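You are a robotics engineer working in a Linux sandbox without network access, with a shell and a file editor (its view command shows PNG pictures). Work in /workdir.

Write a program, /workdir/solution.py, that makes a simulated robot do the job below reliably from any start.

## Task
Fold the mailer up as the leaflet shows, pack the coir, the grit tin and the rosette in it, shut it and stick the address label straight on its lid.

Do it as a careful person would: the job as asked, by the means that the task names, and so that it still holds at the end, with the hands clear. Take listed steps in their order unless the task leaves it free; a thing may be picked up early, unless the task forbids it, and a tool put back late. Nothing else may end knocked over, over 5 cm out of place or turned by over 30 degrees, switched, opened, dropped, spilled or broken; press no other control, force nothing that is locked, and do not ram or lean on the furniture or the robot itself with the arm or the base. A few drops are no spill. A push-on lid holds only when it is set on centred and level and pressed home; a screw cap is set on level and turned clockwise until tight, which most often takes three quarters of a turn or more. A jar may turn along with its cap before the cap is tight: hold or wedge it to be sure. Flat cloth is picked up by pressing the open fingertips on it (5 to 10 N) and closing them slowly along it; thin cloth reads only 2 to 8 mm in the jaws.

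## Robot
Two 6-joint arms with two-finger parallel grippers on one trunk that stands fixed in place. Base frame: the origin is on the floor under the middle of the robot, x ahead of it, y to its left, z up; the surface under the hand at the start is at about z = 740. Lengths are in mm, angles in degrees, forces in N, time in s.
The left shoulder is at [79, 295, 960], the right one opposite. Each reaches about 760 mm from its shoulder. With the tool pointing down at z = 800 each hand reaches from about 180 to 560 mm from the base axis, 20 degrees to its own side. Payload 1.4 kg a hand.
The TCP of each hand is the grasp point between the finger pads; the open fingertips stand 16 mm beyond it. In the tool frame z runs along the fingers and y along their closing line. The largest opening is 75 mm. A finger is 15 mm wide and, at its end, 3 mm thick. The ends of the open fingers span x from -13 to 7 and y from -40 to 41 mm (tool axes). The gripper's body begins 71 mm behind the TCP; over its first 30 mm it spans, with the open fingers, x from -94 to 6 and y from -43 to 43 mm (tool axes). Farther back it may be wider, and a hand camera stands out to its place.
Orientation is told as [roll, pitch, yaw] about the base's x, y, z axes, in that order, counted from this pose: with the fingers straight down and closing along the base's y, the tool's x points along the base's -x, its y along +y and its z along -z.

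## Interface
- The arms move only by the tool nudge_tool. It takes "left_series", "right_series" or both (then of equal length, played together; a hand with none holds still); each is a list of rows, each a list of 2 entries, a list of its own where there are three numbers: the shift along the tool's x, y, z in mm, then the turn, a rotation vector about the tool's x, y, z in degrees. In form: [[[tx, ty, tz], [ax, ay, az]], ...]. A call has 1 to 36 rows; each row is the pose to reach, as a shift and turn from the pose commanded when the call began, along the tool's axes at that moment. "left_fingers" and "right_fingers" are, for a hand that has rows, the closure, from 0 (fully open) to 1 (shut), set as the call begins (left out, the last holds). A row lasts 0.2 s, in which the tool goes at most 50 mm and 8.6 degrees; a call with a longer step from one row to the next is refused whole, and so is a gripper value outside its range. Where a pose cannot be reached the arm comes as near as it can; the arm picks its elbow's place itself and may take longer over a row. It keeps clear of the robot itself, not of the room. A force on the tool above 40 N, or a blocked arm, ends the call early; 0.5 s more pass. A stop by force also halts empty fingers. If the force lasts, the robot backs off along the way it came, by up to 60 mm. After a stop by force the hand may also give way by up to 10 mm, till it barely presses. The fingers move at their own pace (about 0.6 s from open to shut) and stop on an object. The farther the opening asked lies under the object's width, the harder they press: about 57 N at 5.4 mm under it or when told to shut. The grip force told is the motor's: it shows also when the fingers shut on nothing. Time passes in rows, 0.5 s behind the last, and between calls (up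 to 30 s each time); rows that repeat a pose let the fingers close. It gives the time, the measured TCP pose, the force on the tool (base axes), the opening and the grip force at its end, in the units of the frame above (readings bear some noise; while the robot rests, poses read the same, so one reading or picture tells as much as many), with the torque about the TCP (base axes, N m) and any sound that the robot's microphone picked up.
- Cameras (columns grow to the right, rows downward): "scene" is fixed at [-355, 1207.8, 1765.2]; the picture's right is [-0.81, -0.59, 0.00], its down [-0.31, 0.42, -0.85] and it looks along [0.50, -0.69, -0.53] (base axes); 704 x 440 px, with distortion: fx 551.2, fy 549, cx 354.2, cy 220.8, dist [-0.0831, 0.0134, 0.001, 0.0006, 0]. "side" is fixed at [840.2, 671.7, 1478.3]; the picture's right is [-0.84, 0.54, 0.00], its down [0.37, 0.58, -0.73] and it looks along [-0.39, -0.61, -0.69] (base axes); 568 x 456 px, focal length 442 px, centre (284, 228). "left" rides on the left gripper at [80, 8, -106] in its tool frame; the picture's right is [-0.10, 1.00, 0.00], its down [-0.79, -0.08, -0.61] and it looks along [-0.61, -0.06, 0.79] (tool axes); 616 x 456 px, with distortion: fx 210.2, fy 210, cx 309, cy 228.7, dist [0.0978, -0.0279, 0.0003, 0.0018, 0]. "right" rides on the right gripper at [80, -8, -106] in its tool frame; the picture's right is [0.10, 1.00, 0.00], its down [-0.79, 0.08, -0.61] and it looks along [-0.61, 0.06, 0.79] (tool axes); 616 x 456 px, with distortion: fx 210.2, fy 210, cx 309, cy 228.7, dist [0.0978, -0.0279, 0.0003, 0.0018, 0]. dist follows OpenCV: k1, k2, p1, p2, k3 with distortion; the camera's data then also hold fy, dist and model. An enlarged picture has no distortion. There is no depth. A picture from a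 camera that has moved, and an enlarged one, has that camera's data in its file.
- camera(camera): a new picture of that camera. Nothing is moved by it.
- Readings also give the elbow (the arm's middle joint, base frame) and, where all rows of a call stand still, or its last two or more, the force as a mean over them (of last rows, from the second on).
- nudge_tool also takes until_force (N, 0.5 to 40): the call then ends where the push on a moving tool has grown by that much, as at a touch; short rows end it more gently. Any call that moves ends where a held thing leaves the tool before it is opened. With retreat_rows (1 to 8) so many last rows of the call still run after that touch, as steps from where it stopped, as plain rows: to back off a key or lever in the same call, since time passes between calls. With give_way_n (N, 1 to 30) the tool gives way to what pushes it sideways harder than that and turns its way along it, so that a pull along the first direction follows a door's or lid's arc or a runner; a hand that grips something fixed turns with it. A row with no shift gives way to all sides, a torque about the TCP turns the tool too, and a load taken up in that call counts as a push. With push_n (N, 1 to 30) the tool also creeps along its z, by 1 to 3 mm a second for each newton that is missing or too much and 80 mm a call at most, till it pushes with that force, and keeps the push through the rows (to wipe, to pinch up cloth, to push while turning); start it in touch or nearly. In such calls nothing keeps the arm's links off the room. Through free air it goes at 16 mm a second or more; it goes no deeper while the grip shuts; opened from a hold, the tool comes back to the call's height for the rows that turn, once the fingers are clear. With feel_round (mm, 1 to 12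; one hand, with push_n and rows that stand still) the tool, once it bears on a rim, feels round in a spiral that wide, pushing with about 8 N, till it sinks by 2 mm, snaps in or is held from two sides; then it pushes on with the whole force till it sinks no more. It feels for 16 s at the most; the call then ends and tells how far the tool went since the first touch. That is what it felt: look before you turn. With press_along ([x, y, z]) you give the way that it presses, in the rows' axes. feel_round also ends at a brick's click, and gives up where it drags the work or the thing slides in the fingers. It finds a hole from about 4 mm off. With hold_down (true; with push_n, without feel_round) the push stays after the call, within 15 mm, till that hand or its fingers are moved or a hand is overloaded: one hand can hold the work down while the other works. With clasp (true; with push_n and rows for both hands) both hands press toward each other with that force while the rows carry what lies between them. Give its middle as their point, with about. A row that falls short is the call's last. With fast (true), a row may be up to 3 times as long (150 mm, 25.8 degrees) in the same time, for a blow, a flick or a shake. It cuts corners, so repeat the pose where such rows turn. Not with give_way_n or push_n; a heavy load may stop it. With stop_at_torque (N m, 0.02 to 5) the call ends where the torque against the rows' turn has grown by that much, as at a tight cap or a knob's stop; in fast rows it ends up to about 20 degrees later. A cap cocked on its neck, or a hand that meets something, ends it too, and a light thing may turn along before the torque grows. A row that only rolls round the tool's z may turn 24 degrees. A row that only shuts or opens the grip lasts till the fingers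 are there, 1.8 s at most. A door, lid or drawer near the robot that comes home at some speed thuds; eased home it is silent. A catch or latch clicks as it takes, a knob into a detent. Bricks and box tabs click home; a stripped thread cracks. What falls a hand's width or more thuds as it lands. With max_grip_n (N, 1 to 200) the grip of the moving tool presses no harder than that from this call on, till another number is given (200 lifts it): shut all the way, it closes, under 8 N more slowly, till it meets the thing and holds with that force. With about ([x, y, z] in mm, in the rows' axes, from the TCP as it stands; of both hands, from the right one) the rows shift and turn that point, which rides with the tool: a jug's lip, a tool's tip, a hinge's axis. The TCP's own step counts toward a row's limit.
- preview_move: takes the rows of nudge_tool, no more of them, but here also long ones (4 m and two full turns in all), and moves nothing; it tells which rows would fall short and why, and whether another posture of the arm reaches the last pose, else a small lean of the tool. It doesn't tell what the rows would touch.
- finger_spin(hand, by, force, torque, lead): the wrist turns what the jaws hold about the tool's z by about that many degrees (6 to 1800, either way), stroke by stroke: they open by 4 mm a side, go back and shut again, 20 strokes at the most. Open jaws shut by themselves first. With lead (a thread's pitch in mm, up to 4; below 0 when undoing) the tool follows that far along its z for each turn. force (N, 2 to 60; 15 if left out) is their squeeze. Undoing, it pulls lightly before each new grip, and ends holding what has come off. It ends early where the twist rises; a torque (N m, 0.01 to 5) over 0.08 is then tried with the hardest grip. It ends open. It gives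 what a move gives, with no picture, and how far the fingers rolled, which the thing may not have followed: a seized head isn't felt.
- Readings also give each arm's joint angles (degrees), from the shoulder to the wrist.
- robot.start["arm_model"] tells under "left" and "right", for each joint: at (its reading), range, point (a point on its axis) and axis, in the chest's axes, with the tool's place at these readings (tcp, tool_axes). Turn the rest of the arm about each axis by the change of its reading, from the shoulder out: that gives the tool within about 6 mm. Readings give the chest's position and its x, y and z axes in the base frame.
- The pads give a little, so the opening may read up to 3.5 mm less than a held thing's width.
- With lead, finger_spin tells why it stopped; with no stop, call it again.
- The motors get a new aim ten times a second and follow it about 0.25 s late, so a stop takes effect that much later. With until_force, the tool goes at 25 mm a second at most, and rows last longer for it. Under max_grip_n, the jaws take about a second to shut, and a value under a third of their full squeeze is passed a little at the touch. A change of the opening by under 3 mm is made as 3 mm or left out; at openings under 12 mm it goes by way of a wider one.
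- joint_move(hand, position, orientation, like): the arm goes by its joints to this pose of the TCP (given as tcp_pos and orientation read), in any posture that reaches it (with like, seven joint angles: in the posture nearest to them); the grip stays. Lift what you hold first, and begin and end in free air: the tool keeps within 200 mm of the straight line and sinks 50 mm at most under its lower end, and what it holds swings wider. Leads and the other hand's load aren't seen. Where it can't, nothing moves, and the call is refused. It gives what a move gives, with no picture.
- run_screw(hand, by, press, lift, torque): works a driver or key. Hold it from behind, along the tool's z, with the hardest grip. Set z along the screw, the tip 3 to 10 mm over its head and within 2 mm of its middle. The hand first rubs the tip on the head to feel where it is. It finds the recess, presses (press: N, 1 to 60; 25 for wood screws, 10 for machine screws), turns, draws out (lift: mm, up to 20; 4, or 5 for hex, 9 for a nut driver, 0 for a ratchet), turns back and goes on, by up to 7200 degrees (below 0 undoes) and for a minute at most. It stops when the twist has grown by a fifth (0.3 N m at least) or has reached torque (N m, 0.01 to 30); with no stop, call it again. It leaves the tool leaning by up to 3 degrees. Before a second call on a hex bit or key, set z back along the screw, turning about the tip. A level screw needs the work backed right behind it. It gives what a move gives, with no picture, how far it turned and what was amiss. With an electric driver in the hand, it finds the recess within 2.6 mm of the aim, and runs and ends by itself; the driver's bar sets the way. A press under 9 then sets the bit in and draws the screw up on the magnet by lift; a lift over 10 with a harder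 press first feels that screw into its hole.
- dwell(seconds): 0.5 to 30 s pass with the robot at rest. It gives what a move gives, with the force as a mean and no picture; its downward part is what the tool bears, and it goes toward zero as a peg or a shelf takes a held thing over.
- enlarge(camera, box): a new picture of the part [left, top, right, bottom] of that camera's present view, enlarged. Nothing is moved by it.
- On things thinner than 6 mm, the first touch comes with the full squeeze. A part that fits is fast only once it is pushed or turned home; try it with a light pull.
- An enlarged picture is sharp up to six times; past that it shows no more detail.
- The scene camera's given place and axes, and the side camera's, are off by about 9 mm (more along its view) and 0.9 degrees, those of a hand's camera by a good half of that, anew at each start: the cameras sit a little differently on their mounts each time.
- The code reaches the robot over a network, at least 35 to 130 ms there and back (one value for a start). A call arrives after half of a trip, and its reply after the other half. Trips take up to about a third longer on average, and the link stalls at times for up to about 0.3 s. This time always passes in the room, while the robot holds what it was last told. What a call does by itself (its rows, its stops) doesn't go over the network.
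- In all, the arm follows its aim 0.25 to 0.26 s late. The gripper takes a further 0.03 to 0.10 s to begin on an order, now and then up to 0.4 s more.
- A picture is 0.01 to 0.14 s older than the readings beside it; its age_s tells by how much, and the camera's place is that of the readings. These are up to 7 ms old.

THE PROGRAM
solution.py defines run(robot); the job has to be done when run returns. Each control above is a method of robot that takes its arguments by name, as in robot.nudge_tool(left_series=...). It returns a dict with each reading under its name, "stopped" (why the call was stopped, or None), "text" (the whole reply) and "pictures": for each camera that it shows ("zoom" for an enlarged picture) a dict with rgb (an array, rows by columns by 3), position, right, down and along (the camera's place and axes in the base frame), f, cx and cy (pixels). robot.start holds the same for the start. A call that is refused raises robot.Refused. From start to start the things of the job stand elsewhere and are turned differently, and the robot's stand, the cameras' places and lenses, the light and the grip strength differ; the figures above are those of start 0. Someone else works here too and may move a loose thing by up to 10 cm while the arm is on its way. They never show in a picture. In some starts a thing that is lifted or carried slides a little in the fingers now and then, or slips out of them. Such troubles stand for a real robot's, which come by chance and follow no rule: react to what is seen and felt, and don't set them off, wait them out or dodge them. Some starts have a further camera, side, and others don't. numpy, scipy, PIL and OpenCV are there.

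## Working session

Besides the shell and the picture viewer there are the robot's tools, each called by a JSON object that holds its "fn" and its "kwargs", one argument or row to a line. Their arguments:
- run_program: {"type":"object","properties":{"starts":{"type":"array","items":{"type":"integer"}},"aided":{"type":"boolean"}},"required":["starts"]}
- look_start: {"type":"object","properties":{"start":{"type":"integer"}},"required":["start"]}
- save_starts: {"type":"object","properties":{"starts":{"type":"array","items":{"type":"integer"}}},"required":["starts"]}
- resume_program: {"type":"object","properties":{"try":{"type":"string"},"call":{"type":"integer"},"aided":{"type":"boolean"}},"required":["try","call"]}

Start 0 reads:
time_s: 0.0
left_tcp_pos: [326.4, 224.0, 987.4]
left_orientation: [-0.2, -0.3, -0.5]
left_wrist_force: [-1.1, 0.7, -0.5]
left_moment: [-0.01, 0.0, -0.07]
left_grip_width: 75.0
left_grasp_force: 0.1
left_joint angles: [13.8, 10.0, 0.0, 91.9, 77.7, 89.9, 13.3]
left_elbow: [124.1, 284.0, 1220.1]
right_tcp_pos: [269.4, -58.0, 956.1]
right_orientation: [-0.1, -0.6, 0.5]
right_wrist_force: [-0.9, -1.5, 0.7]
right_moment: [0.01, -0.01, -0.01]
right_grip_width: 75.0
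right_grasp_force: 0.1
right_joint angles: [44.0, 17.0, 0.0, 90.3, 72.3, 90.5, 43.5]
right_elbow: [130.0, -231.9, 1212.0]
chest position: [-0.2, 0.0, 960.1]
chest axes: [[1.0, -0.0002, 0.0], [0.0002, 1.0, 0.0], [0.0, 0.0, 1.0]]
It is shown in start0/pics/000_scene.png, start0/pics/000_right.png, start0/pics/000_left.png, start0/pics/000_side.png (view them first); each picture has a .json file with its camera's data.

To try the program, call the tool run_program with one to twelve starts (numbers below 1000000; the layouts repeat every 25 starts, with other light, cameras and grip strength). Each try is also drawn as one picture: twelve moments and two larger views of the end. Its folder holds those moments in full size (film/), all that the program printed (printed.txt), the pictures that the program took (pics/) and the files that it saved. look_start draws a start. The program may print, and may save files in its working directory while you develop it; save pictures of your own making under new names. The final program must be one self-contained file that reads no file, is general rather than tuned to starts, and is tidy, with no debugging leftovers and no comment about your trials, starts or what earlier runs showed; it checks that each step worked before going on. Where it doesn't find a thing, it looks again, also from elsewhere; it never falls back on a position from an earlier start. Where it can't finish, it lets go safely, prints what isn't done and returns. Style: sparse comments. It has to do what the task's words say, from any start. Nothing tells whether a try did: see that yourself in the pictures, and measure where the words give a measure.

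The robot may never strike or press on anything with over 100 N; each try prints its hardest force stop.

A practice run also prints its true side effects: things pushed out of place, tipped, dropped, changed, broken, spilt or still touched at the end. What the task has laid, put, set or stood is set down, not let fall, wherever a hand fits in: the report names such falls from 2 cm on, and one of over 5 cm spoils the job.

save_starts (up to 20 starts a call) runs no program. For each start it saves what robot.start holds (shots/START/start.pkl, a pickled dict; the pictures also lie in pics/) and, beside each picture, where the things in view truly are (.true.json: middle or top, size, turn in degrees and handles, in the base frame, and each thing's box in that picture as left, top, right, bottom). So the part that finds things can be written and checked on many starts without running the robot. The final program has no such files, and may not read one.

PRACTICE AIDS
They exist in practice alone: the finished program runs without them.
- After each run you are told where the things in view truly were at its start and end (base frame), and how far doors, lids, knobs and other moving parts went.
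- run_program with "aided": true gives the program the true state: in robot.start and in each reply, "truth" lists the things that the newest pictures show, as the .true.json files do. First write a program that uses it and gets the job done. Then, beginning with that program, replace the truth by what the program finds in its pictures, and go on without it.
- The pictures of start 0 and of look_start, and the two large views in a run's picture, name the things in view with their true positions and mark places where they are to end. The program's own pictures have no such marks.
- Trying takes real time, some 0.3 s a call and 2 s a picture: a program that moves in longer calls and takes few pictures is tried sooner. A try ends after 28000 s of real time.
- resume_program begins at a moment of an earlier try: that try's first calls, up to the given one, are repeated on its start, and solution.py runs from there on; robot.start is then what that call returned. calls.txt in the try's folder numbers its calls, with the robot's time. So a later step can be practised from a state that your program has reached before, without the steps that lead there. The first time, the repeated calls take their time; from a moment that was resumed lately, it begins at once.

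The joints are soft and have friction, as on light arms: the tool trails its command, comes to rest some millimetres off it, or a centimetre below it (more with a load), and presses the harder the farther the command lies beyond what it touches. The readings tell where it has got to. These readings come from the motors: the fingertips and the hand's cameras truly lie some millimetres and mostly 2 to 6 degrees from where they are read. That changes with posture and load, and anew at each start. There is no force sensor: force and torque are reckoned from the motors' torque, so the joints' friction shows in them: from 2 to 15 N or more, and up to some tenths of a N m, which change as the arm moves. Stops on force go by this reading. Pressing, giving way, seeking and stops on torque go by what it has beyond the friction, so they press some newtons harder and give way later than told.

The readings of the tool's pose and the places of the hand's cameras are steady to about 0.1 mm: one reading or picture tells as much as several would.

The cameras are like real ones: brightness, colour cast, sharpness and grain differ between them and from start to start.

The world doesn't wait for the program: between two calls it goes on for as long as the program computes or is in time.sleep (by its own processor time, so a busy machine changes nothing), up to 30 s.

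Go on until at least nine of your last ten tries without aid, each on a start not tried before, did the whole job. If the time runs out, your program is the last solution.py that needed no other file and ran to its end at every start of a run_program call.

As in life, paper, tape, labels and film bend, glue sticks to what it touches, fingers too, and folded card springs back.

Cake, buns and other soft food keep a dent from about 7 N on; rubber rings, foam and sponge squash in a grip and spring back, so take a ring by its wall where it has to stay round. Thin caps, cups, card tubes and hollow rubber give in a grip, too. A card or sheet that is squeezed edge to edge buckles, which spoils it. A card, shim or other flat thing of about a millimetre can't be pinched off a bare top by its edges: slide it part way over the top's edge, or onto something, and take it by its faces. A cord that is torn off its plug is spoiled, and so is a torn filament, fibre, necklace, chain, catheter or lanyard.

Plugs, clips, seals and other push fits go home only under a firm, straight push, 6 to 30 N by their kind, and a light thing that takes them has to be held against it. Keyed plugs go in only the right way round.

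```bash
cd /workdir; ls -laR . | head -50; cat start0/pics/*.json | head -150; nproc; free -g; python3 -V
```

```text
.:
total 16
drwxr-xr-x  4 agent agent 4096 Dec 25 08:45 .
drwxr-xr-x 22 root  root  4096 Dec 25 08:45 ..
drwxr-xr-x  2 agent agent 4096 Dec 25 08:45 pics
drwxr-xr-x  3 agent agent 4096 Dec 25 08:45 start0

./pics:
total 8
drwxr-xr-x 2 agent agent 4096 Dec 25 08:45 .
drwxr-xr-x 4 agent agent 4096 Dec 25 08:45 ..

./start0:
total 12
drwxr-xr-x 3 agent agent 4096 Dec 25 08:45 .
drwxr-xr-x 4 agent agent 4096 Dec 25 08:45 ..
drwxr-xr-x 2 agent agent 4096 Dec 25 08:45 pics

./start0/pics:
total 1536
drwxr-xr-x 2 agent agent   4096 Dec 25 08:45 .
drwxr-xr-x 3 agent agent   4096 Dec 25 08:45 ..
-rw-r--r-- 1 agent agent    276 Jan  1  1970 000_left.json
-rw-r--r-- 1 agent agent 384011 Jan  1  1970 000_left.png
-rw-r--r-- 1 agent agent    274 Jan  1  1970 000_right.json
-rw-r--r-- 1 agent agent 353330 Jan  1  1970 000_right.png
-rw-r--r-- 1 agent agent    276 Jan  1  1970 000_scene.json
-rw-r--r-- 1 agent agent 401253 Jan  1  1970 000_scene.png
-rw-r--r-- 1 agent agent    196 Jan  1  1970 000_side.json
-rw-r--r-- 1 agent agent 404071 Jan  1  1970 000_side.png
{"position": [245.4, 234.0, 1092.5], "right": [0.1057, 0.9944, -0.0024], "down": [0.7839, -0.0818, 0.6156], "along": [0.6119, -0.0669, -0.7881], "f": 210.2, "cx": 309.0, "cy": 228.7, "fy": 210.0, "dist": [0.0978, -0.0279, 0.0003, 0.0018, 0], "model": "radial", "age_s": 0.038}{"position": [189.3, -66.5, 1061.8], "right": [-0.1059, 0.9943, -0.0014], "down": [0.7805, 0.0841, 0.6196], "along": [0.6162, 0.0645, -0.785], "f": 210.2, "cx": 309.0, "cy": 228.7, "fy": 210.0, "dist": [0.0978, -0.0279, 0.0003, 0.0018, 0], "model": "radial", "age_s": 0.041}{"position": [-355.0, 1207.8, 1765.2], "right": [-0.8059, -0.5921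, 0.0], "down": [-0.3117, 0.4242, -0.8503], "along": [0.5034, -0.6852, -0.5264], "f": 551.2, "cx": 354.2, "cy": 220.8, "fy": 549.0, "dist": [-0.0831, 0.0134, 0.001, 0.0006, 0], "model": "radial", "age_s": 0.107}{"position": [840.2, 671.7, 1478.3], "right": [-0.8428, 0.5382, 0.0], "down": [0.3707, 0.5804, -0.7251], "along": [-0.3902, -0.6111, -0.6887], "f": 442.0, "cx": 284.0, "cy": 228.0, "age_s": 0.103}2
               total        used        free      shared  buff/cache   available
Mem:               3           0           3           0           0           3
Swap:              0           0           0
Python 3.13.15
```

View /workdir/start0/pics/000_scene.png

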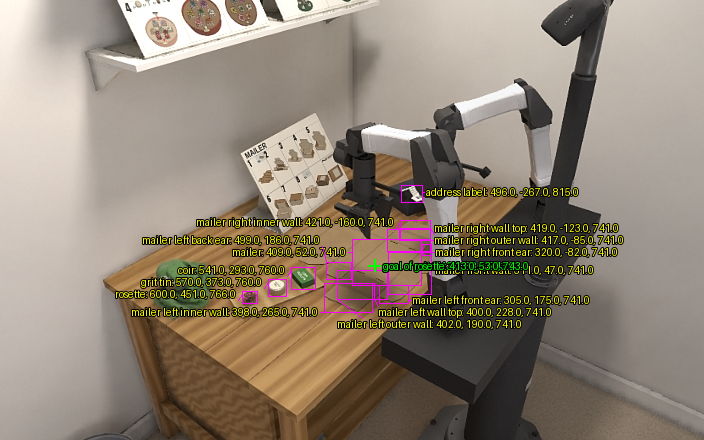

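View /workdir/start0/pics/000_right.png

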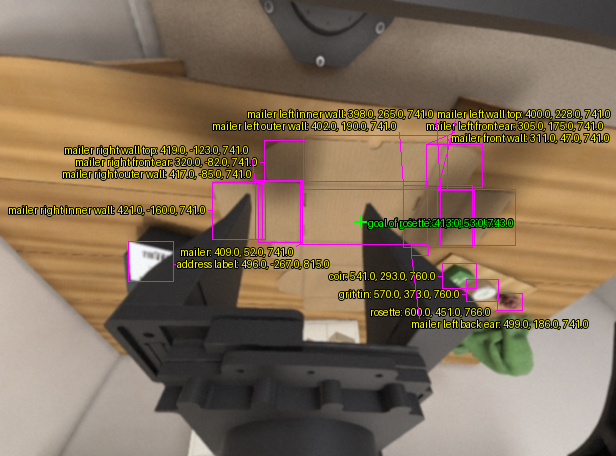

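View /workdir/start0/pics/000_left.png

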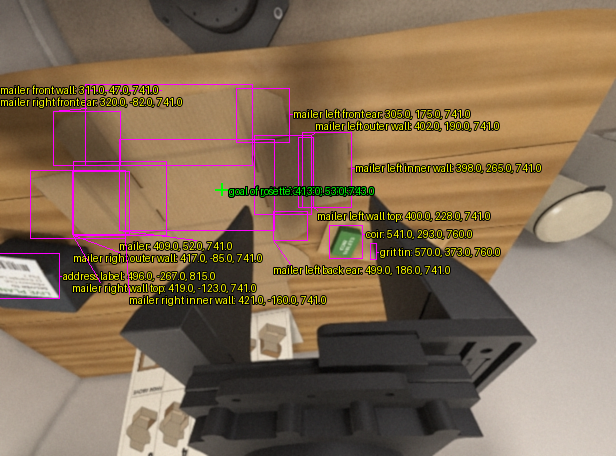

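View /workdir/start0/pics/000_side.png

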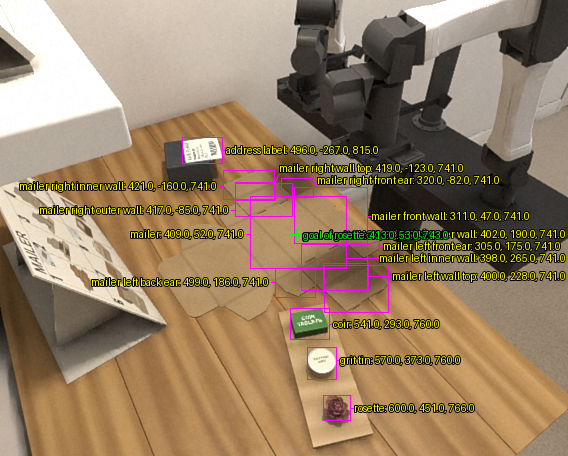

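{"fn": "save_starts", "kwargs": {
  "starts": [0,1,2,3,4,5,6,7,8,9,10,11]
}}

```text
shots/0: start.pkl, pics/000_scene.true.json, pics/000_right.true.json, pics/000_left.true.json, pics/000_side.true.json
shots/1: start.pkl, pics/000_scene.true.json, pics/000_right.true.json, pics/000_left.true.json, pics/000_side.true.json
shots/2: start.pkl, pics/000_scene.true.json, pics/000_right.true.json, pics/000_left.true.json, pics/000_side.true.json
shots/3: start.pkl, pics/000_scene.true.json, pics/000_right.true.json, pics/000_left.true.json, pics/000_side.true.json
shots/4: start.pkl, pics/000_scene.true.json, pics/000_right.true.json, pics/000_left.true.json, pics/000_side.true.json
shots/5: start.pkl, pics/000_scene.true.json, pics/000_right.true.json, pics/000_left.true.json, pics/000_side.true.json
shots/6: start.pkl, pics/000_scene.true.json, pics/000_right.true.json, pics/000_left.true.json, pics/000_side.true.json
shots/7: start.pkl, pics/000_scene.true.json, pics/000_right.true.json, pics/000_left.true.json, pics/000_side.true.json
shots/8: start.pkl, pics/000_scene.true.json, pics/000_right.true.json, pics/000_left.true.json, pics/000_side.true.json
shots/9: start.pkl, pics/000_scene.true.json, pics/000_right.true.json, pics/000_left.true.json, pics/000_side.true.json
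shots/10: start.pkl, pics/000_scene.true.json, pics/000_right.true.json, pics/000_left.true.json, pics/000_side.true.json
shots/11: start.pkl, pics/000_scene.true.json, pics/000_right.true.json, pics/000_left.true.json, pics/000_side.true.json
```

```bash
cd /workdir; ls -R shots/0; cat shots/0/pics/000_scene.true.json; echo; python3 -c "
import pickle
d=pickle.load(open('shots/0/start.pkl','rb'))
for k,v in d.items():
    if k=='pictures':
        for c,p in v.items(): print(c,{a:(b.shape if a=='rgb' else b) for a,b in p.items()})
    else: print(k,':',v)
"
```

```text
shots/0:
pics
start.pkl

shots/0/pics:
000_left.json
000_left.png
000_left.true.json
000_right.json
000_right.png
000_right.true.json
000_scene.json
000_scene.png
000_scene.true.json
000_side.json
000_side.png
000_side.true.json
{"time_s": 0.0, "things": [{"name": "mailer", "centre": [409.0, 52.0, 741.0], "size": [206.0, 128.0, 3.0], "yaw": -87.0, "tilt": 0, "foot_top_z": [740.0, 743.0], "box": [352, 239, 421, 285]}, {"name": "coir", "centre": [541.0, 293.0, 760.0], "size": [64.0, 44.0, 22.0], "yaw": 160.0, "tilt": 0, "foot_top_z": [749.0, 771.0], "box": [291, 267, 315, 289]}, {"name": "mailer inside", "top": [413.0, 53.0, 743.0], "size": [162.0, 101.0], "yaw": -87.0}, {"name": "grit tin", "centre": [570.0, 373.0, 760.0], "size": [51.0, 51.0, 23.0], "yaw": 160.0, "tilt": 0, "foot_top_z": [749.0, 772.0], "box": [268, 279, 286, 296]}, {"name": "rosette", "centre": [600.0, 451.0, 766.0], "size": [43.0, 46.0, 33.0], "yaw": 160.0, "tilt": 0, "foot_top_z": [749.0, 782.0], "box": [242, 291, 257, 303]}, {"name": "address label", "centre": [496.0, -267.0, 815.0], "size": [100.0, 92.0, 0.0], "yaw": -108.0, "tilt": 0, "foot_top_z": [814.0, 816.0], "box": [401, 185, 422, 202]}, {"name": "mailer right front ear", "centre":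 [320.0, -82.0, 741.0], "handles": [[325.0, -105.0, 741.0]], "moves": "turns", "axis": [-1.0, -0.06, 0.0], "pivot": [316.0, -53.0, 741.0], "now": -0.0, "shut_open": [90.0, 0.0], "box": [422, 244, 431, 255]}, {"name": "mailer front wall", "centre": [311.0, 47.0, 741.0], "moves": "turns", "axis": [-0.06, 1.0, 0.0], "pivot": [346.0, 49.0, 741.0], "now": 0.0, "shut_open": [90.0, 0.0], "box": [388, 252, 431, 294]}, {"name": "mailer left front ear", "centre": [305.0, 175.0, 741.0], "handles": [[308.0, 199.0, 741.0]], "moves": "turns", "axis": [1.0, 0.06, 0.0], "pivot": [305.0, 147.0, 741.0], "now": -0.0, "shut_open": [90.0, 0.0], "box": [379, 285, 408, 303]}, {"name": "mailer left wall top", "centre": [400.0, 228.0, 741.0], "moves": "turns", "axis": [1.0, 0.06, 0.0], "pivot": [400.0, 224.0, 741.0], "now": 0.0, "shut_open": [90.0, 0.0], "box": [337, 283, 374, 299]}, {"name": "mailer left inner wall", "centre": [398.0, 265.0, 741.0], "handles": [[396.0, 291.0, 741.0]], "moves": "turns", "axis": [1.0, 0.06, 0.0], "pivot": [400.0, 231.0, 741.0], "now": 0.0, "shut_open": [90.0, 0.0], "box": [324, 283, 372, 312]}, {"name": "mailer left outer wall", "centre": [402.0, 190.0, 741.0], "moves": "turns", "axis": [1.0, 0.06, 0.0], "pivot": [404.0, 155.0, 741.0], "now": 0.0, "shut_open": [90.0, 0.0], "box": [337, 270, 387, 299]}, {"name": "mailer right outer wall", "centre": [417.0, -85.0, 741.0], "moves": "turns", "axis": [-1.0, -0.06, 0.0], "pivot": [415.0, -51.0, 741.0], "now": 0.0, "shut_open": [90.0, 0.0], "box": [387, 229, 430, 251]}, {"name": "mailer right wall top", "centre": [419.0, -123.0, 741.0], "moves": "turns", "axis": [-1.0, -0.06, 0.0], "pivot": [419.0, -120.0, 741.0], "now": 0.0, "shut_open": [90.0, 0.0], "box": [399, 228, 430, 240]}, {"name": "mailer right inner wall", "centre":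 [421.0, -160.0, 741.0], "handles": [[423.0, -187.0, 741.0]], "moves": "turns", "axis": [-1.0, -0.06, 0.0], "pivot": [419.0, -126.0, 741.0], "now": 0.0, "shut_open": [90.0, 0.0], "box": [400, 220, 430, 239]}, {"name": "mailer left back ear", "centre": [499.0, 186.0, 741.0], "handles": [[494.0, 209.0, 741.0]], "moves": "turns", "axis": [1.0, 0.06, 0.0], "pivot": [503.0, 158.0, 741.0], "now": 0.0, "shut_open": [90.0, 0.0], "box": [326, 262, 351, 279]}]}
stopped : None
text : time_s: 0.0
left_tcp_pos: [326.4, 224.0, 987.4]
left_orientation: [-0.2, -0.3, -0.5]
left_wrist_force: [-1.1, 0.7, -0.5]
left_moment: [-0.01, 0.0, -0.07]
left_grip_width: 75.0
left_grasp_force: 0.1
left_joint angles: [13.8, 10.0, 0.0, 91.9, 77.7, 89.9, 13.3]
left_elbow: [124.1, 284.0, 1220.1]
right_tcp_pos: [269.4, -58.0, 956.1]
right_orientation: [-0.1, -0.6, 0.5]
right_wrist_force: [-0.9, -1.5, 0.7]
right_moment: [0.01, -0.01, -0.01]
right_grip_width: 75.0
right_grasp_force: 0.1
right_joint angles: [44.0, 17.0, 0.0, 90.3, 72.3, 90.5, 43.5]
right_elbow: [130.0, -231.9, 1212.0]
chest position: [-0.2, 0.0, 960.1]
chest axes: [[1.0, -0.0002, 0.0], [0.0002, 1.0, 0.0], [0.0, 0.0, 1.0]]
time_s : 0.0
left_tcp_pos : [326.4, 224.0, 987.4]
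left_orientation : [-0.2, -0.3, -0.5]
left_wrist_force : [-1.1, 0.7, -0.5]
left_moment : [-0.01, 0.0, -0.07]
left_grip_width : 75.0
left_grasp_force : 0.1
left_joint angles : [13.8, 10.0, 0.0, 91.9, 77.7, 89.9, 13.3]
left_elbow : [124.1, 284.0, 1220.1]
right_tcp_pos : [269.4, -58.0, 956.1]
right_orientation : [-0.1, -0.6, 0.5]
right_wrist_force : [-0.9, -1.5, 0.7]
right_moment : [0.01, -0.01, -0.01]
right_grip_width : 75.0
right_grasp_force : 0.1
right_joint angles : [44.0, 17.0, 0.0, 90.3, 72.3, 90.5, 43.5]
right_elbow : [130.0, -231.9, 1212.0]
chest position : [-0.2, 0.0, 960.1]
chest axes : [[1.0, -0.0002, 0.0], [0.0002, 1.0, 0.0], [0.0, 0.0, 1.0]]
scene {'position': array([-355. , 1207.8, 1765.2]), 'right': array([-0.8059, -0.5921,  0.    ]), 'down': array([-0.3117,  0.4242, -0.8503]), 'along': array([ 0.5034, -0.6852, -0.5264]), 'f': 551.2, 'cx': 354.2, 'cy': 220.8, 'fy': 549.0, 'dist': array([-0.0831,  0.0134,  0.001 ,  0.0006,  0.    ]), 'model': 'radial', 'age_s': 0.107, 'rgb': (440, 704, 3)}
right {'position': array([ 189.3,  -66.5, 1061.8]), 'right': array([-0.1059,  0.9943, -0.0014]), 'down': array([0.7805, 0.0841, 0.6196]), 'along': array([ 0.6162,  0.0645, -0.785 ]), 'f': 210.2, 'cx': 309.0, 'cy': 228.7, 'fy': 210.0, 'dist': array([ 0.0978, -0.0279,  0.0003,  0.0018,  0.    ]), 'model': 'radial', 'age_s': 0.041, 'rgb': (456, 616, 3)}
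left {'position': array([ 245.4,  234. , 1092.5]), 'right': array([ 0.1057,  0.9944, -0.0024]), 'down': array([ 0.7839, -0.0818,  0.6156]), 'along': array([ 0.6119, -0.0669, -0.7881]), 'f': 210.2, 'cx': 309.0, 'cy': 228.7, 'fy': 210.0, 'dist': array([ 0.0978, -0.0279,  0.0003,  0.0018,  0.    ]), 'model': 'radial', 'age_s': 0.038, 'rgb': (456, 616, 3)}
side {'position': array([ 840.2,  671.7, 1478.3]), 'right': array([-0.8428,  0.5382,  0.    ]), 'down': array([ 0.3707,  0.5804, -0.7251]), 'along': array([-0.3902, -0.6111, -0.6887]), 'f': 442.0, 'cx': 284.0, 'cy': 228.0, 'age_s': 0.103, 'rgb': (456, 568, 3)}
arm_model : {'left': {'at': [13.77, 10.01, 0.0, 91.94, 77.67, 89.89, 13.29], 'range': [[-148.0, 173.0], [-88.0, 118.0], [0.0, 0.0], [2.0, 175.0], [-88.0, 88.0], [2.0, 178.0], [-118.0, 118.0]], 'point': [[60.0, 300.0, -40.9], [79.4, 295.2, 0.0], [79.4, 295.2, 0.0], [124.0, 284.3, 260.0], [368.9, 224.3, 268.0], [407.7, 214.8, 194.2], [369.6, 224.1, 158.7]], 'axis': [[0.0, 0.0, -1.0], [0.238, 0.9713, 0.0], [0.0, 0.0, 0.0], [0.238, 0.9713, 0.0], [0.238, 0.9713, 0.0], [0.9713, -0.238, 0.0066], [-0.006, 0.0034, 1.0]], 'slides': [False, False, False, False, False, False, False], 'tcp': [326.3, 224.0, 27.4], 'tool_axes': [[-1.0, 0.0082, -0.006], [0.0083, 1.0, -0.0034], [0.006, -0.0034, -1.0]]}, 'right': {'at': [43.99, 17.01, 0.0, 90.26, 72.31, 90.5, 43.53], 'range': [[-148.0, 173.0], [-88.0, 118.0], [0.0, 0.0], [2.0, 175.0], [-88.0, 88.0], [2.0, 178.0], [-118.0, 118.0]], 'point': [[60.0, -300.0, -40.9], [74.4, -286.1, 0.0], [74.4, -286.1, 0.0], [129.9, -232.4, 252.4], [311.1, -57.6, 237.0], [339.9, -29.8, 163.3], [311.9, -57.3, 127.7]], 'axis': [[0.0, 0.0, 1.0], [-0.6946, 0.7194, 0.0], [0.0, 0.0, 0.0], [-0.6946, 0.7194, 0.0], [-0.6946, 0.7194, 0.0], [-0.7194, -0.6945, -0.0073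], [0.0113, -0.0012, -0.9999]], 'slides': [False, False, False, False, False, False, False], 'tcp': [269.4, -57.8, -3.8], 'tool_axes': [[-0.9999, -0.0081, -0.0113], [-0.0081, 1.0, -0.0013], [0.0113, -0.0012, -0.9999]]}}
```

{"fn": "save_starts", "kwargs": {
  "starts": [12,13,14,15,16,17,18,19,20,21,22,23,24]
}}

```text
shots/12: start.pkl, pics/000_scene.true.json, pics/000_right.true.json, pics/000_left.true.json, pics/000_side.true.json
shots/13: start.pkl, pics/000_scene.true.json, pics/000_right.true.json, pics/000_left.true.json, pics/000_side.true.json
shots/14: start.pkl, pics/000_scene.true.json, pics/000_right.true.json, pics/000_left.true.json, pics/000_side.true.json
shots/15: start.pkl, pics/000_scene.true.json, pics/000_right.true.json, pics/000_left.true.json, pics/000_side.true.json
shots/16: start.pkl, pics/000_scene.true.json, pics/000_right.true.json, pics/000_left.true.json, pics/000_side.true.json
shots/17: start.pkl, pics/000_scene.true.json, pics/000_right.true.json, pics/000_left.true.json, pics/000_side.true.json
shots/18: start.pkl, pics/000_scene.true.json, pics/000_right.true.json, pics/000_left.true.json, pics/000_side.true.json
shots/19: start.pkl, pics/000_scene.true.json, pics/000_right.true.json, pics/000_left.true.json, pics/000_side.true.json
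shots/20: start.pkl, pics/000_scene.true.json, pics/000_right.true.json, pics/000_left.true.json, pics/000_side.true.json
shots/21: start.pkl, pics/000_scene.true.json, pics/000_right.true.json, pics/000_left.true.json, pics/000_side.true.json
shots/22: start.pkl, pics/000_scene.true.json, pics/000_right.true.json, pics/000_left.true.json, pics/000_side.true.json
shots/23: start.pkl, pics/000_scene.true.json, pics/000_right.true.json, pics/000_left.true.json, pics/000_side.true.json
shots/24: start.pkl, pics/000_scene.true.json, pics/000_right.true.json, pics/000_left.true.json, pics/000_side.true.json
```

```bash
cd /workdir; python3 -c "
import json,glob,pickle
for s in range(25):
    th={}
    for f in glob.glob(f'shots/{s}/pics/*.true.json'):
        for t in json.load(open(f))['things']: th[t['name']]=t
    d=pickle.load(open(f'shots/{s}/start.pkl','rb'))
    print(s, list(d['pictures'].keys()), d['left_tcp_pos'], d['right_tcp_pos'], d['chest position'])
    for n in th:
        t=th[n]
        if 'size' in t: print('   ',n,t.get('centre',t.get('top')),t['size'],t['yaw'],t.get('foot_top_z'))
    print('   ',[n for n in th if 'size' not in th[n]].__len__())
" | head -220
```

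```text
0 ['scene', 'right', 'left', 'side'] [326.4, 224.0, 987.4] [269.4, -58.0, 956.1] [-0.2, 0.0, 960.1]
    mailer [409.0, 52.0, 741.0] [206.0, 128.0, 3.0] -87.0 [740.0, 743.0]
    coir [541.0, 293.0, 760.0] [64.0, 44.0, 22.0] 160.0 [749.0, 771.0]
    mailer inside [413.0, 53.0, 743.0] [162.0, 101.0] -87.0 None
    grit tin [570.0, 373.0, 760.0] [51.0, 51.0, 23.0] 160.0 [749.0, 772.0]
    rosette [600.0, 451.0, 766.0] [43.0, 46.0, 33.0] 160.0 [749.0, 782.0]
    address label [496.0, -267.0, 815.0] [100.0, 92.0, 0.0] -108.0 [814.0, 816.0]
    10
1 ['scene', 'right', 'left', 'side'] [220.1, 500.1, 1002.5] [271.8, -37.7, 956.7] [-0.0, -0.1, 960.2]
    mailer [318.0, 11.0, 741.0] [206.0, 128.0, 3.0] -90.0 [740.0, 743.0]
    coir [345.0, 336.0, 760.0] [64.0, 44.0, 22.0] 78.0 [749.0, 771.0]
    mailer inside [322.0, 11.0, 743.0] [162.0, 101.0] -90.0 None
    grit tin [428.0, 317.0, 760.0] [51.0, 51.0, 23.0] 78.0 [749.0, 772.0]
    rosette [509.0, 298.0, 766.0] [43.0, 46.0, 33.0] 78.0 [749.0, 782.0]
    address label [383.0, -396.0, 815.0] [100.0, 92.0, 0.0] -59.0 [814.0, 816.0]
    10
2 ['scene', 'right', 'left', 'side'] [241.3, 598.9, 956.2] [270.3, -31.8, 957.2] [-0.1, -0.0, 960.2]
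    mailer [303.0, 32.0, 741.0] [206.0, 128.0, 3.0] -75.0 [740.0, 743.0]
    coir [327.0, 424.0, 760.0] [64.0, 44.0, 22.0] 38.0 [749.0, 771.0]
    mailer inside [307.0, 33.0, 743.0] [162.0, 101.0] -75.0 None
    grit tin [380.0, 358.0, 760.0] [51.0, 51.0, 23.0] 38.0 [749.0, 772.0]
    rosette [431.0, 291.0, 766.0] [43.0, 46.0, 33.0] 38.0 [749.0, 782.0]
    address label [353.0, -352.0, 815.0] [100.0, 92.0, 0.0] -96.0 [814.0, 816.0]
    10
3 ['scene', 'right', 'left', 'side'] [335.8, 323.9, 1000.6] [301.4, -385.5, 955.4] [-0.2, 0.0, 960.1]
    mailer [357.0, 59.0, 741.0] [206.0, 128.0, 3.0] -109.0 [740.0, 743.0]
    coir [546.0, 377.0, 760.0] [64.0, 44.0, 22.0] -99.0 [749.0, 771.0]
    mailer inside [361.0, 58.0, 743.0] [162.0, 101.0] -109.0 None
    grit tin [462.0, 390.0, 760.0] [51.0, 51.0, 23.0] -99.0 [749.0, 772.0]
    rosette [380.0, 404.0, 766.0] [43.0, 46.0, 33.0] -99.0 [749.0, 782.0]
    address label [417.0, -331.0, 815.0] [100.0, 92.0, 0.0] -70.0 [814.0, 816.0]
    label feeder [452.0, -318.0, 777.0] [120.0, 118.0, 75.0] -70.0 [740.0, 815.0]
    goods board [462.0, 390.0, 744.0] [100.0, 260.0, 9.0] -99.0 [740.0, 749.0]
    8
4 ['scene', 'right', 'left', 'side'] [281.3, 425.3, 956.3] [269.3, 45.9, 957.7] [-0.1, 0.1, 960.0]
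    mailer [327.0, 143.0, 741.0] [206.0, 128.0, 3.0] -83.0 [740.0, 743.0]
    coir [260.0, 475.0, 760.0] [64.0, 44.0, 22.0] 78.0 [749.0, 771.0]
    mailer inside [331.0, 144.0, 743.0] [162.0, 101.0] -83.0 None
    grit tin [343.0, 457.0, 760.0] [51.0, 51.0, 23.0] 78.0 [749.0, 772.0]
    rosette [424.0, 438.0, 766.0] [43.0, 46.0, 33.0] 78.0 [749.0, 782.0]
    address label [394.0, -254.0, 815.0] [100.0, 92.0, 0.0] -61.0 [814.0, 816.0]
    goods board [343.0, 457.0, 744.0] [100.0, 260.0, 9.0] 78.0 [740.0, 749.0]
    9
5 ['scene', 'right', 'left', 'side'] [294.2, 162.5, 1002.9] [254.7, -102.4, 1010.3] [0.0, 0.0, 960.0]
    mailer [341.0, -81.0, 741.0] [206.0, 128.0, 3.0] -101.0 [740.0, 743.0]
    coir [320.0, 235.0, 760.0] [64.0, 44.0, 22.0] -179.0 [749.0, 771.0]
    mailer inside [345.0, -82.0, 743.0] [162.0, 101.0] -101.0 None
    grit tin [318.0, 320.0, 760.0] [51.0, 51.0, 23.0] -179.0 [749.0, 772.0]
    rosette [318.0, 403.0, 766.0] [43.0, 46.0, 33.0] -179.0 [749.0, 782.0]
    address label [375.0, -444.0, 815.0] [100.0, 92.0, 0.0] -119.0 [814.0, 816.0]
    goods board [318.0, 320.0, 744.0] [100.0, 260.0, 9.0] -179.0 [740.0, 749.0]
    9
6 ['scene', 'right', 'left', 'side'] [297.9, 150.7, 1019.0] [310.6, -123.7, 984.6] [-0.1, 0.1, 960.1]
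    mailer [356.0, -95.0, 741.0] [206.0, 128.0, 3.0] -105.0 [740.0, 743.0]
    coir [531.0, 401.0, 760.0] [64.0, 44.0, 22.0] -29.0 [749.0, 771.0]
    mailer inside [360.0, -96.0, 743.0] [162.0, 101.0] -105.0 None
    grit tin [490.0, 326.0, 760.0] [51.0, 51.0, 23.0] -29.0 [749.0, 772.0]
    rosette [449.0, 254.0, 766.0] [43.0, 46.0, 33.0] -29.0 [749.0, 782.0]
    address label [437.0, -374.0, 815.0] [100.0, 92.0, 0.0] -112.0 [814.0, 816.0]
    10
7 ['scene', 'right', 'left', 'side'] [300.1, 351.2, 1025.5] [274.0, 6.7, 957.0] [-0.2, 0.1, 960.1]
    mailer [361.0, 91.0, 741.0] [206.0, 128.0, 3.0] -71.0 [740.0, 743.0]
    coir [435.0, 462.0, 760.0] [64.0, 44.0, 22.0] -81.0 [749.0, 771.0]
    mailer inside [365.0, 92.0, 743.0] [162.0, 101.0] -71.0 None
    grit tin [351.0, 448.0, 760.0] [51.0, 51.0, 23.0] -81.0 [749.0, 772.0]
    rosette [268.0, 436.0, 766.0] [43.0, 46.0, 33.0] -81.0 [749.0, 782.0]
    address label [455.0, -295.0, 815.0] [100.0, 92.0, 0.0] -108.0 [814.0, 816.0]
    10
8 ['scene', 'right', 'left', 'side'] [207.9, 513.4, 997.9] [272.1, -34.8, 988.8] [-0.0, 0.0, 959.9]
    mailer [404.0, 69.0, 741.0] [206.0, 128.0, 3.0] -93.0 [740.0, 743.0]
    coir [586.0, 349.0, 760.0] [64.0, 44.0, 22.0] -100.0 [749.0, 771.0]
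    mailer inside [408.0, 68.0, 743.0] [162.0, 101.0] -93.0 None
    grit tin [502.0, 363.0, 760.0] [51.0, 51.0, 23.0] -100.0 [749.0, 772.0]
    rosette [420.0, 379.0, 766.0] [43.0, 46.0, 33.0] -100.0 [749.0, 782.0]
    address label [476.0, -360.0, 815.0] [100.0, 92.0, 0.0] -95.0 [814.0, 816.0]
    10
9 ['scene', 'right', 'left', 'side'] [319.1, 448.2, 976.5] [269.0, 45.4, 957.4] [-0.1, -0.2, 959.9]
    mailer [307.0, 79.0, 741.0] [206.0, 128.0, 3.0] -104.0 [740.0, 743.0]
    coir [228.0, 423.0, 760.0] [64.0, 44.0, 22.0] 115.0 [749.0, 771.0]
    mailer inside [311.0, 78.0, 743.0] [162.0, 101.0] -104.0 None
    grit tin [305.0, 459.0, 760.0] [51.0, 51.0, 23.0] 115.0 [749.0, 772.0]
    rosette [381.0, 493.0, 766.0] [43.0, 46.0, 33.0] 115.0 [749.0, 782.0]
    address label [387.0, -243.0, 815.0] [100.0, 92.0, 0.0] -76.0 [814.0, 816.0]
    goods board [305.0, 459.0, 744.0] [100.0, 260.0, 9.0] 115.0 [740.0, 749.0]
    9
10 ['scene', 'right', 'left', 'side'] [309.5, 246.1, 956.5] [271.8, -41.1, 956.5] [-0.0, 0.1, 960.0]
    mailer [325.0, -55.0, 741.0] [206.0, 128.0, 3.0] -112.0 [740.0, 743.0]
    coir [519.0, 324.0, 760.0] [64.0, 44.0, 22.0] -105.0 [749.0, 771.0]
    mailer inside [328.0, -56.0, 743.0] [162.0, 101.0] -112.0 None
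    grit tin [437.0, 347.0, 760.0] [51.0, 51.0, 23.0] -105.0 [749.0, 772.0]
    rosette [357.0, 370.0, 766.0] [43.0, 46.0, 33.0] -105.0 [749.0, 782.0]
    address label [379.0, -363.0, 815.0] [100.0, 92.0, 0.0] -82.0 [814.0, 816.0]
    goods board [437.0, 347.0, 744.0] [100.0, 260.0, 9.0] -105.0 [740.0, 749.0]
    9
11 ['scene', 'right', 'left', 'side'] [280.0, 410.0, 1025.1] [272.2, 21.4, 957.5] [0.1, 0.1, 960.0]
    mailer [296.0, 68.0, 741.0] [206.0, 128.0, 3.0] -123.0 [740.0, 743.0]
    coir [444.0, 429.0, 760.0] [64.0, 44.0, 22.0] -90.0 [749.0, 771.0]
    mailer inside [299.0, 66.0, 743.0] [162.0, 101.0] -123.0 None
    grit tin [359.0, 429.0, 760.0] [51.0, 51.0, 23.0] -90.0 [749.0, 772.0]
    rosette [275.0, 430.0, 766.0] [43.0, 46.0, 33.0] -90.0 [749.0, 782.0]
    address label [365.0, -290.0, 815.0] [100.0, 92.0, 0.0] -79.0 [814.0, 816.0]
    goods board [359.0, 429.0, 744.0] [100.0, 260.0, 9.0] -90.0 [740.0, 749.0]
    9
12 ['scene', 'right', 'left', 'side'] [285.4, 276.1, 989.4] [297.6, -396.0, 955.0] [-0.1, -0.1, 960.0]
    mailer [385.0, 26.0, 741.0] [206.0, 128.0, 3.0] -52.0 [740.0, 743.0]
    coir [550.0, 373.0, 760.0] [64.0, 44.0, 22.0] -93.0 [749.0, 771.0]
    mailer inside [388.0, 28.0, 743.0] [162.0, 101.0] -52.0 None
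    grit tin [465.0, 378.0, 760.0] [51.0, 51.0, 23.0] -93.0 [749.0, 772.0]
    rosette [382.0, 385.0, 766.0] [43.0, 46.0, 33.0] -93.0 [749.0, 782.0]
    address label [439.0, -302.0, 815.0] [100.0, 92.0, 0.0] -67.0 [814.0, 816.0]
    label feeder [473.0, -288.0, 777.0] [120.0, 118.0, 75.0] -67.0 [740.0, 815.0]
    goods board [465.0, 378.0, 744.0] [100.0, 260.0, 9.0] -93.0 [740.0, 749.0]
    8
13 ['scene', 'right', 'left', 'side'] [220.6, 611.5, 956.6] [306.5, -372.3, 955.2] [0.0, -0.0, 960.1]
    mailer [409.0, 68.0, 741.0] [206.0, 128.0, 3.0] -92.0 [740.0, 743.0]
    coir [368.0, 440.0, 760.0] [64.0, 44.0, 22.0] 103.0 [749.0, 771.0]
    mailer inside [413.0, 68.0, 743.0] [162.0, 101.0] -92.0 None
    grit tin [451.0, 459.0, 760.0] [51.0, 51.0, 23.0] 103.0 [749.0, 772.0]
    rosette [533.0, 477.0, 766.0] [43.0, 46.0, 33.0] 103.0 [749.0, 782.0]
    address label [503.0, -289.0, 815.0] [100.0, 92.0, 0.0] -79.0 [814.0, 816.0]
    label feeder [539.0, -282.0, 777.0] [120.0, 118.0, 75.0] -79.0 [740.0, 815.0]
    goods board [451.0, 459.0, 744.0] [100.0, 260.0, 9.0] 103.0 [740.0, 749.0]
    6
14 ['scene', 'right', 'left', 'side'] [284.9, 384.1, 1024.8] [271.3, -9.4, 957.4] [-0.0, 0.1, 960.0]
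    mailer [463.0, 151.0, 741.0] [206.0, 128.0, 3.0] -66.0 [740.0, 743.0]
    coir [369.0, 458.0, 760.0] [64.0, 44.0, 22.0] 97.0 [749.0, 771.0]
    mailer inside [466.0, 153.0, 743.0] [162.0, 101.0] -66.0 None
    grit tin [453.0, 468.0, 760.0] [51.0, 51.0, 23.0] 97.0 [749.0, 772.0]
    rosette [536.0, 477.0, 766.0] [43.0, 46.0, 33.0] 97.0 [749.0, 782.0]
    address label [467.0, -310.0, 815.0] [100.0, 92.0, 0.0] -80.0 [814.0, 816.0]
    goods board [453.0, 468.0, 744.0] [100.0, 260.0, 9.0] 97.0 [740.0, 749.0]
    9
15 ['scene', 'right', 'left', 'side'] [233.9, 602.3, 956.5] [271.9, -37.0, 957.1] [-0.1, 0.0, 960.0]
    mailer [368.0, 19.0, 741.0] [206.0, 128.0, 3.0] -91.0 [740.0, 743.0]
    coir [482.0, 425.0, 760.0] [64.0, 44.0, 22.0] -83.0 [749.0, 771.0]
    mailer inside [372.0, 19.0, 743.0] [162.0, 101.0] -91.0 None
    grit tin [398.0, 415.0, 760.0] [51.0, 51.0, 23.0] -83.0 [749.0, 772.0]
    rosette [315.0, 407.0, 766.0] [43.0, 46.0, 33.0] -83.0 [749.0, 782.0]
    address label [375.0, -320.0, 815.0] [100.0, 92.0, 0.0] -100.0 [814.0, 816.0]
    goods board [398.0, 415.0, 744.0] [100.0, 260.0, 9.0] -83.0 [740.0, 749.0]
    9
16 ['scene', 'right', 'left', 'side'] [294.3, 263.3, 956.2] [272.6, -4.8, 957.5] [0.1, 0.1, 959.8]
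    mailer [346.0, 28.0, 741.0] [206.0, 128.0, 3.0] -115.0 [740.0, 743.0]
    coir [275.0, 333.0, 760.0] [64.0, 44.0, 22.0] 115.0 [749.0, 771.0]
    mailer inside [350.0, 27.0, 743.0] [162.0, 101.0] -115.0 None
    grit tin [351.0, 370.0, 760.0] [51.0, 51.0, 23.0] 115.0 [749.0, 772.0]
    rosette [427.0, 404.0, 766.0] [43.0, 46.0, 33.0] 115.0 [749.0, 782.0]
    address label [423.0, -392.0, 815.0] [100.0, 92.0, 0.0] -69.0 [814.0, 816.0]
    goods board [351.0, 370.0, 744.0] [100.0, 260.0, 9.0] 115.0 [740.0, 749.0]
    9
17 ['scene', 'right', 'left', 'side'] [305.6, 252.7, 1028.3] [271.1, -41.8, 956.6] [0.1, 0.0, 960.2]
    mailer [335.0, -7.0, 741.0] [206.0, 128.0, 3.0] -113.0 [740.0, 743.0]
    coir [224.0, 290.0, 760.0] [64.0, 44.0, 22.0] 103.0 [749.0, 771.0]
    mailer inside [339.0, -9.0, 743.0] [162.0, 101.0] -113.0 None
    grit tin [307.0, 309.0, 760.0] [51.0, 51.0, 23.0] 103.0 [749.0, 772.0]
    rosette [388.0, 325.0, 766.0] [43.0, 46.0, 33.0] 103.0 [749.0, 782.0]
    address label [401.0, -362.0, 815.0] [100.0, 92.0, 0.0] -119.0 [814.0, 816.0]
    goods board [307.0, 309.0, 744.0] [100.0, 260.0, 9.0] 103.0 [740.0, 749.0]
    9
18 ['scene', 'right', 'left', 'side'] [308.3, 330.2, 956.8] [272.3, -22.8, 956.8] [-0.0, -0.1, 960.1]
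    mailer [304.0, 53.0, 741.0] [206.0, 128.0, 3.0] -106.0 [740.0, 743.0]
    coir [231.0, 365.0, 760.0] [64.0, 44.0, 22.0] 97.0 [749.0, 771.0]
    mailer inside [308.0, 52.0, 743.0] [162.0, 101.0] -106.0 None
    grit tin [315.0, 376.0, 760.0] [51.0, 51.0, 23.0] 97.0 [749.0, 772.0]
    rosette [398.0, 384.0, 766.0] [43.0, 46.0, 33.0] 97.0 [749.0, 782.0]
    address label [375.0, -330.0, 815.0] [100.0, 92.0, 0.0] -64.0 [814.0, 816.0]
    goods board [315.0, 376.0, 744.0] [100.0, 260.0, 9.0] 97.0 [740.0, 749.0]
    9
19 ['scene', 'right', 'left', 'side'] [276.7, 574.8, 956.6] [272.1, -34.1, 988.1] [-0.0, -0.0, 960.1]
    mailer [361.0, 15.0, 741.0] [206.0, 128.0, 3.0] -60.0 [740.0, 743.0]
    coir [369.0, 307.0, 760.0] [64.0, 44.0, 22.0] 98.0 [749.0, 771.0]
    mailer inside [364.0, 17.0, 743.0] [162.0, 101.0] -60.0 None
    grit tin [453.0, 318.0, 760.0] [51.0, 51.0, 23.0] 98.0 [749.0, 772.0]
    rosette [536.0, 328.0, 766.0] [43.0, 46.0, 33.0] 98.0 [749.0, 782.0]
    address label [445.0, -405.0, 815.0] [100.0, 92.0, 0.0] -126.0 [814.0, 816.0]
    10
20 ['scene', 'right', 'left', 'side'] [356.6, 279.8, 956.4] [284.8, -419.9, 954.4] [0.1, -0.1, 960.0]
    mailer [431.0, -41.0, 741.0] [206.0, 128.0, 3.0] -102.0 [740.0, 743.0]
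    coir [516.0, 445.0, 760.0] [64.0, 44.0, 22.0] -12.0 [749.0, 771.0]
    mailer inside [435.0, -42.0, 743.0] [162.0, 101.0] -102.0 None
    grit tin [498.0, 362.0, 760.0] [51.0, 51.0, 23.0] -12.0 [749.0, 772.0]
    rosette [479.0, 280.0, 766.0] [43.0, 46.0, 33.0] -12.0 [749.0, 782.0]
    address label [507.0, -331.0, 815.0] [100.0, 92.0, 0.0] -118.0 [814.0, 816.0]
    goods board [498.0, 362.0, 744.0] [100.0, 260.0, 9.0] -12.0 [740.0, 749.0]
    label feeder [539.0, -348.0, 777.0] [120.0, 118.0, 75.0] -118.0 [740.0, 815.0]
    8
21 ['scene', 'right', 'left', 'side'] [327.0, 225.4, 956.5] [270.9, -42.3, 956.5] [0.1, -0.0, 960.1]
    mailer [349.0, -58.0, 741.0] [206.0, 128.0, 3.0] -99.0 [740.0, 743.0]
    coir [463.0, 429.0, 760.0] [64.0, 44.0, 22.0] -41.0 [749.0, 771.0]
    mailer inside [353.0, -59.0, 743.0] [162.0, 101.0] -99.0 None
    grit tin [407.0, 365.0, 760.0] [51.0, 51.0, 23.0] -41.0 [749.0, 772.0]
    rosette [351.0, 303.0, 766.0] [43.0, 46.0, 33.0] -41.0 [749.0, 782.0]
    address label [378.0, -398.0, 815.0] [100.0, 92.0, 0.0] -93.0 [814.0, 816.0]
    goods board [407.0, 365.0, 744.0] [100.0, 260.0, 9.0] -41.0 [740.0, 749.0]
    9
22 ['scene', 'right', 'left', 'side'] [292.5, 266.5, 1004.2] [272.7, -34.3, 984.2] [-0.3, 0.1, 960.0]
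    mailer [338.0, 28.0, 741.0] [206.0, 128.0, 3.0] -108.0 [740.0, 743.0]
    coir [506.0, 367.0, 760.0] [64.0, 44.0, 22.0] -89.0 [749.0, 771.0]
    mailer inside [342.0, 27.0, 743.0] [162.0, 101.0] -108.0 None
    grit tin [421.0, 365.0, 760.0] [51.0, 51.0, 23.0] -89.0 [749.0, 772.0]
    rosette [337.0, 365.0, 766.0] [43.0, 46.0, 33.0] -89.0 [749.0, 782.0]
    address label [390.0, -333.0, 815.0] [100.0, 92.0, 0.0] -112.0 [814.0, 816.0]
    10
23 ['scene', 'right', 'left', 'side'] [275.3, 286.6, 999.5] [304.4, -380.1, 954.4] [0.0, -0.1, 960.1]
    mailer [417.0, 39.0, 741.0] [206.0, 128.0, 3.0] -61.0 [740.0, 743.0]
    coir [313.0, 474.0, 760.0] [64.0, 44.0, 22.0] 58.0 [749.0, 771.0]
    mailer inside [420.0, 41.0, 743.0] [162.0, 101.0] -61.0 None
    grit tin [385.0, 429.0, 760.0] [51.0, 51.0, 23.0] 58.0 [749.0, 772.0]
    rosette [455.0, 385.0, 766.0] [43.0, 46.0, 33.0] 58.0 [749.0, 782.0]
    address label [451.0, -321.0, 815.0] [100.0, 92.0, 0.0] -100.0 [814.0, 816.0]
    label feeder [487.0, -327.0, 777.0] [120.0, 118.0, 75.0] -100.0 [740.0, 815.0]
    goods board [385.0, 429.0, 744.0] [100.0, 260.0, 9.0] 58.0 [740.0, 749.0]
    8
24 ['scene', 'right', 'left', 'side'] [328.9, 521.7, 955.8] [354.8, -174.2, 957.0] [0.1, 0.1, 960.0]
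    mailer [422.0, -97.0, 741.0] [206.0, 128.0, 3.0] -59.0 [740.0, 743.0]
    coir [708.0, 210.0, 760.0] [64.0, 44.0, 22.0] -103.0 [749.0, 771.0]
    mailer inside [425.0, -95.0, 743.0] [162.0, 101.0] -59.0 None
    grit tin [625.0, 229.0, 760.0] [51.0, 51.0, 23.0] -103.0 [749.0, 772.0]
    rosette [544.0, 249.0, 766.0] [43.0, 46.0, 33.0] -103.0 [749.0, 782.0]
    address label [450.0, -422.0, 815.0] [100.0, 92.0, 0.0] -84.0 [814.0, 816.0]
```

```bash
cd /workdir; mkdir -p v; python3 -c "
from PIL import Image
ims=[Image.open(f'shots/{s}/pics/000_scene.png') for s in range(25)]
print([i.size for i in ims])
for k in range(3):
    W=Image.new('RGB',(704*3,440*3))
    for j,i in enumerate(ims[k*9:k*9+9]): W.paste(i,((j%3)*704,(j//3)*440))
    W.save(f'v/scenes{k}.png')
"
```

```text
[(704, 440), (704, 440), (704, 440), (704, 440), (704, 440), (704, 440), (704, 440), (704, 440), (704, 440), (704, 440), (704, 440), (704, 440), (704, 440), (704, 440), (704, 440), (704, 440), (704, 440), (704, 440), (704, 440), (704, 440), (704, 440), (704, 440), (704, 440), (704, 440), (704, 440)]
```

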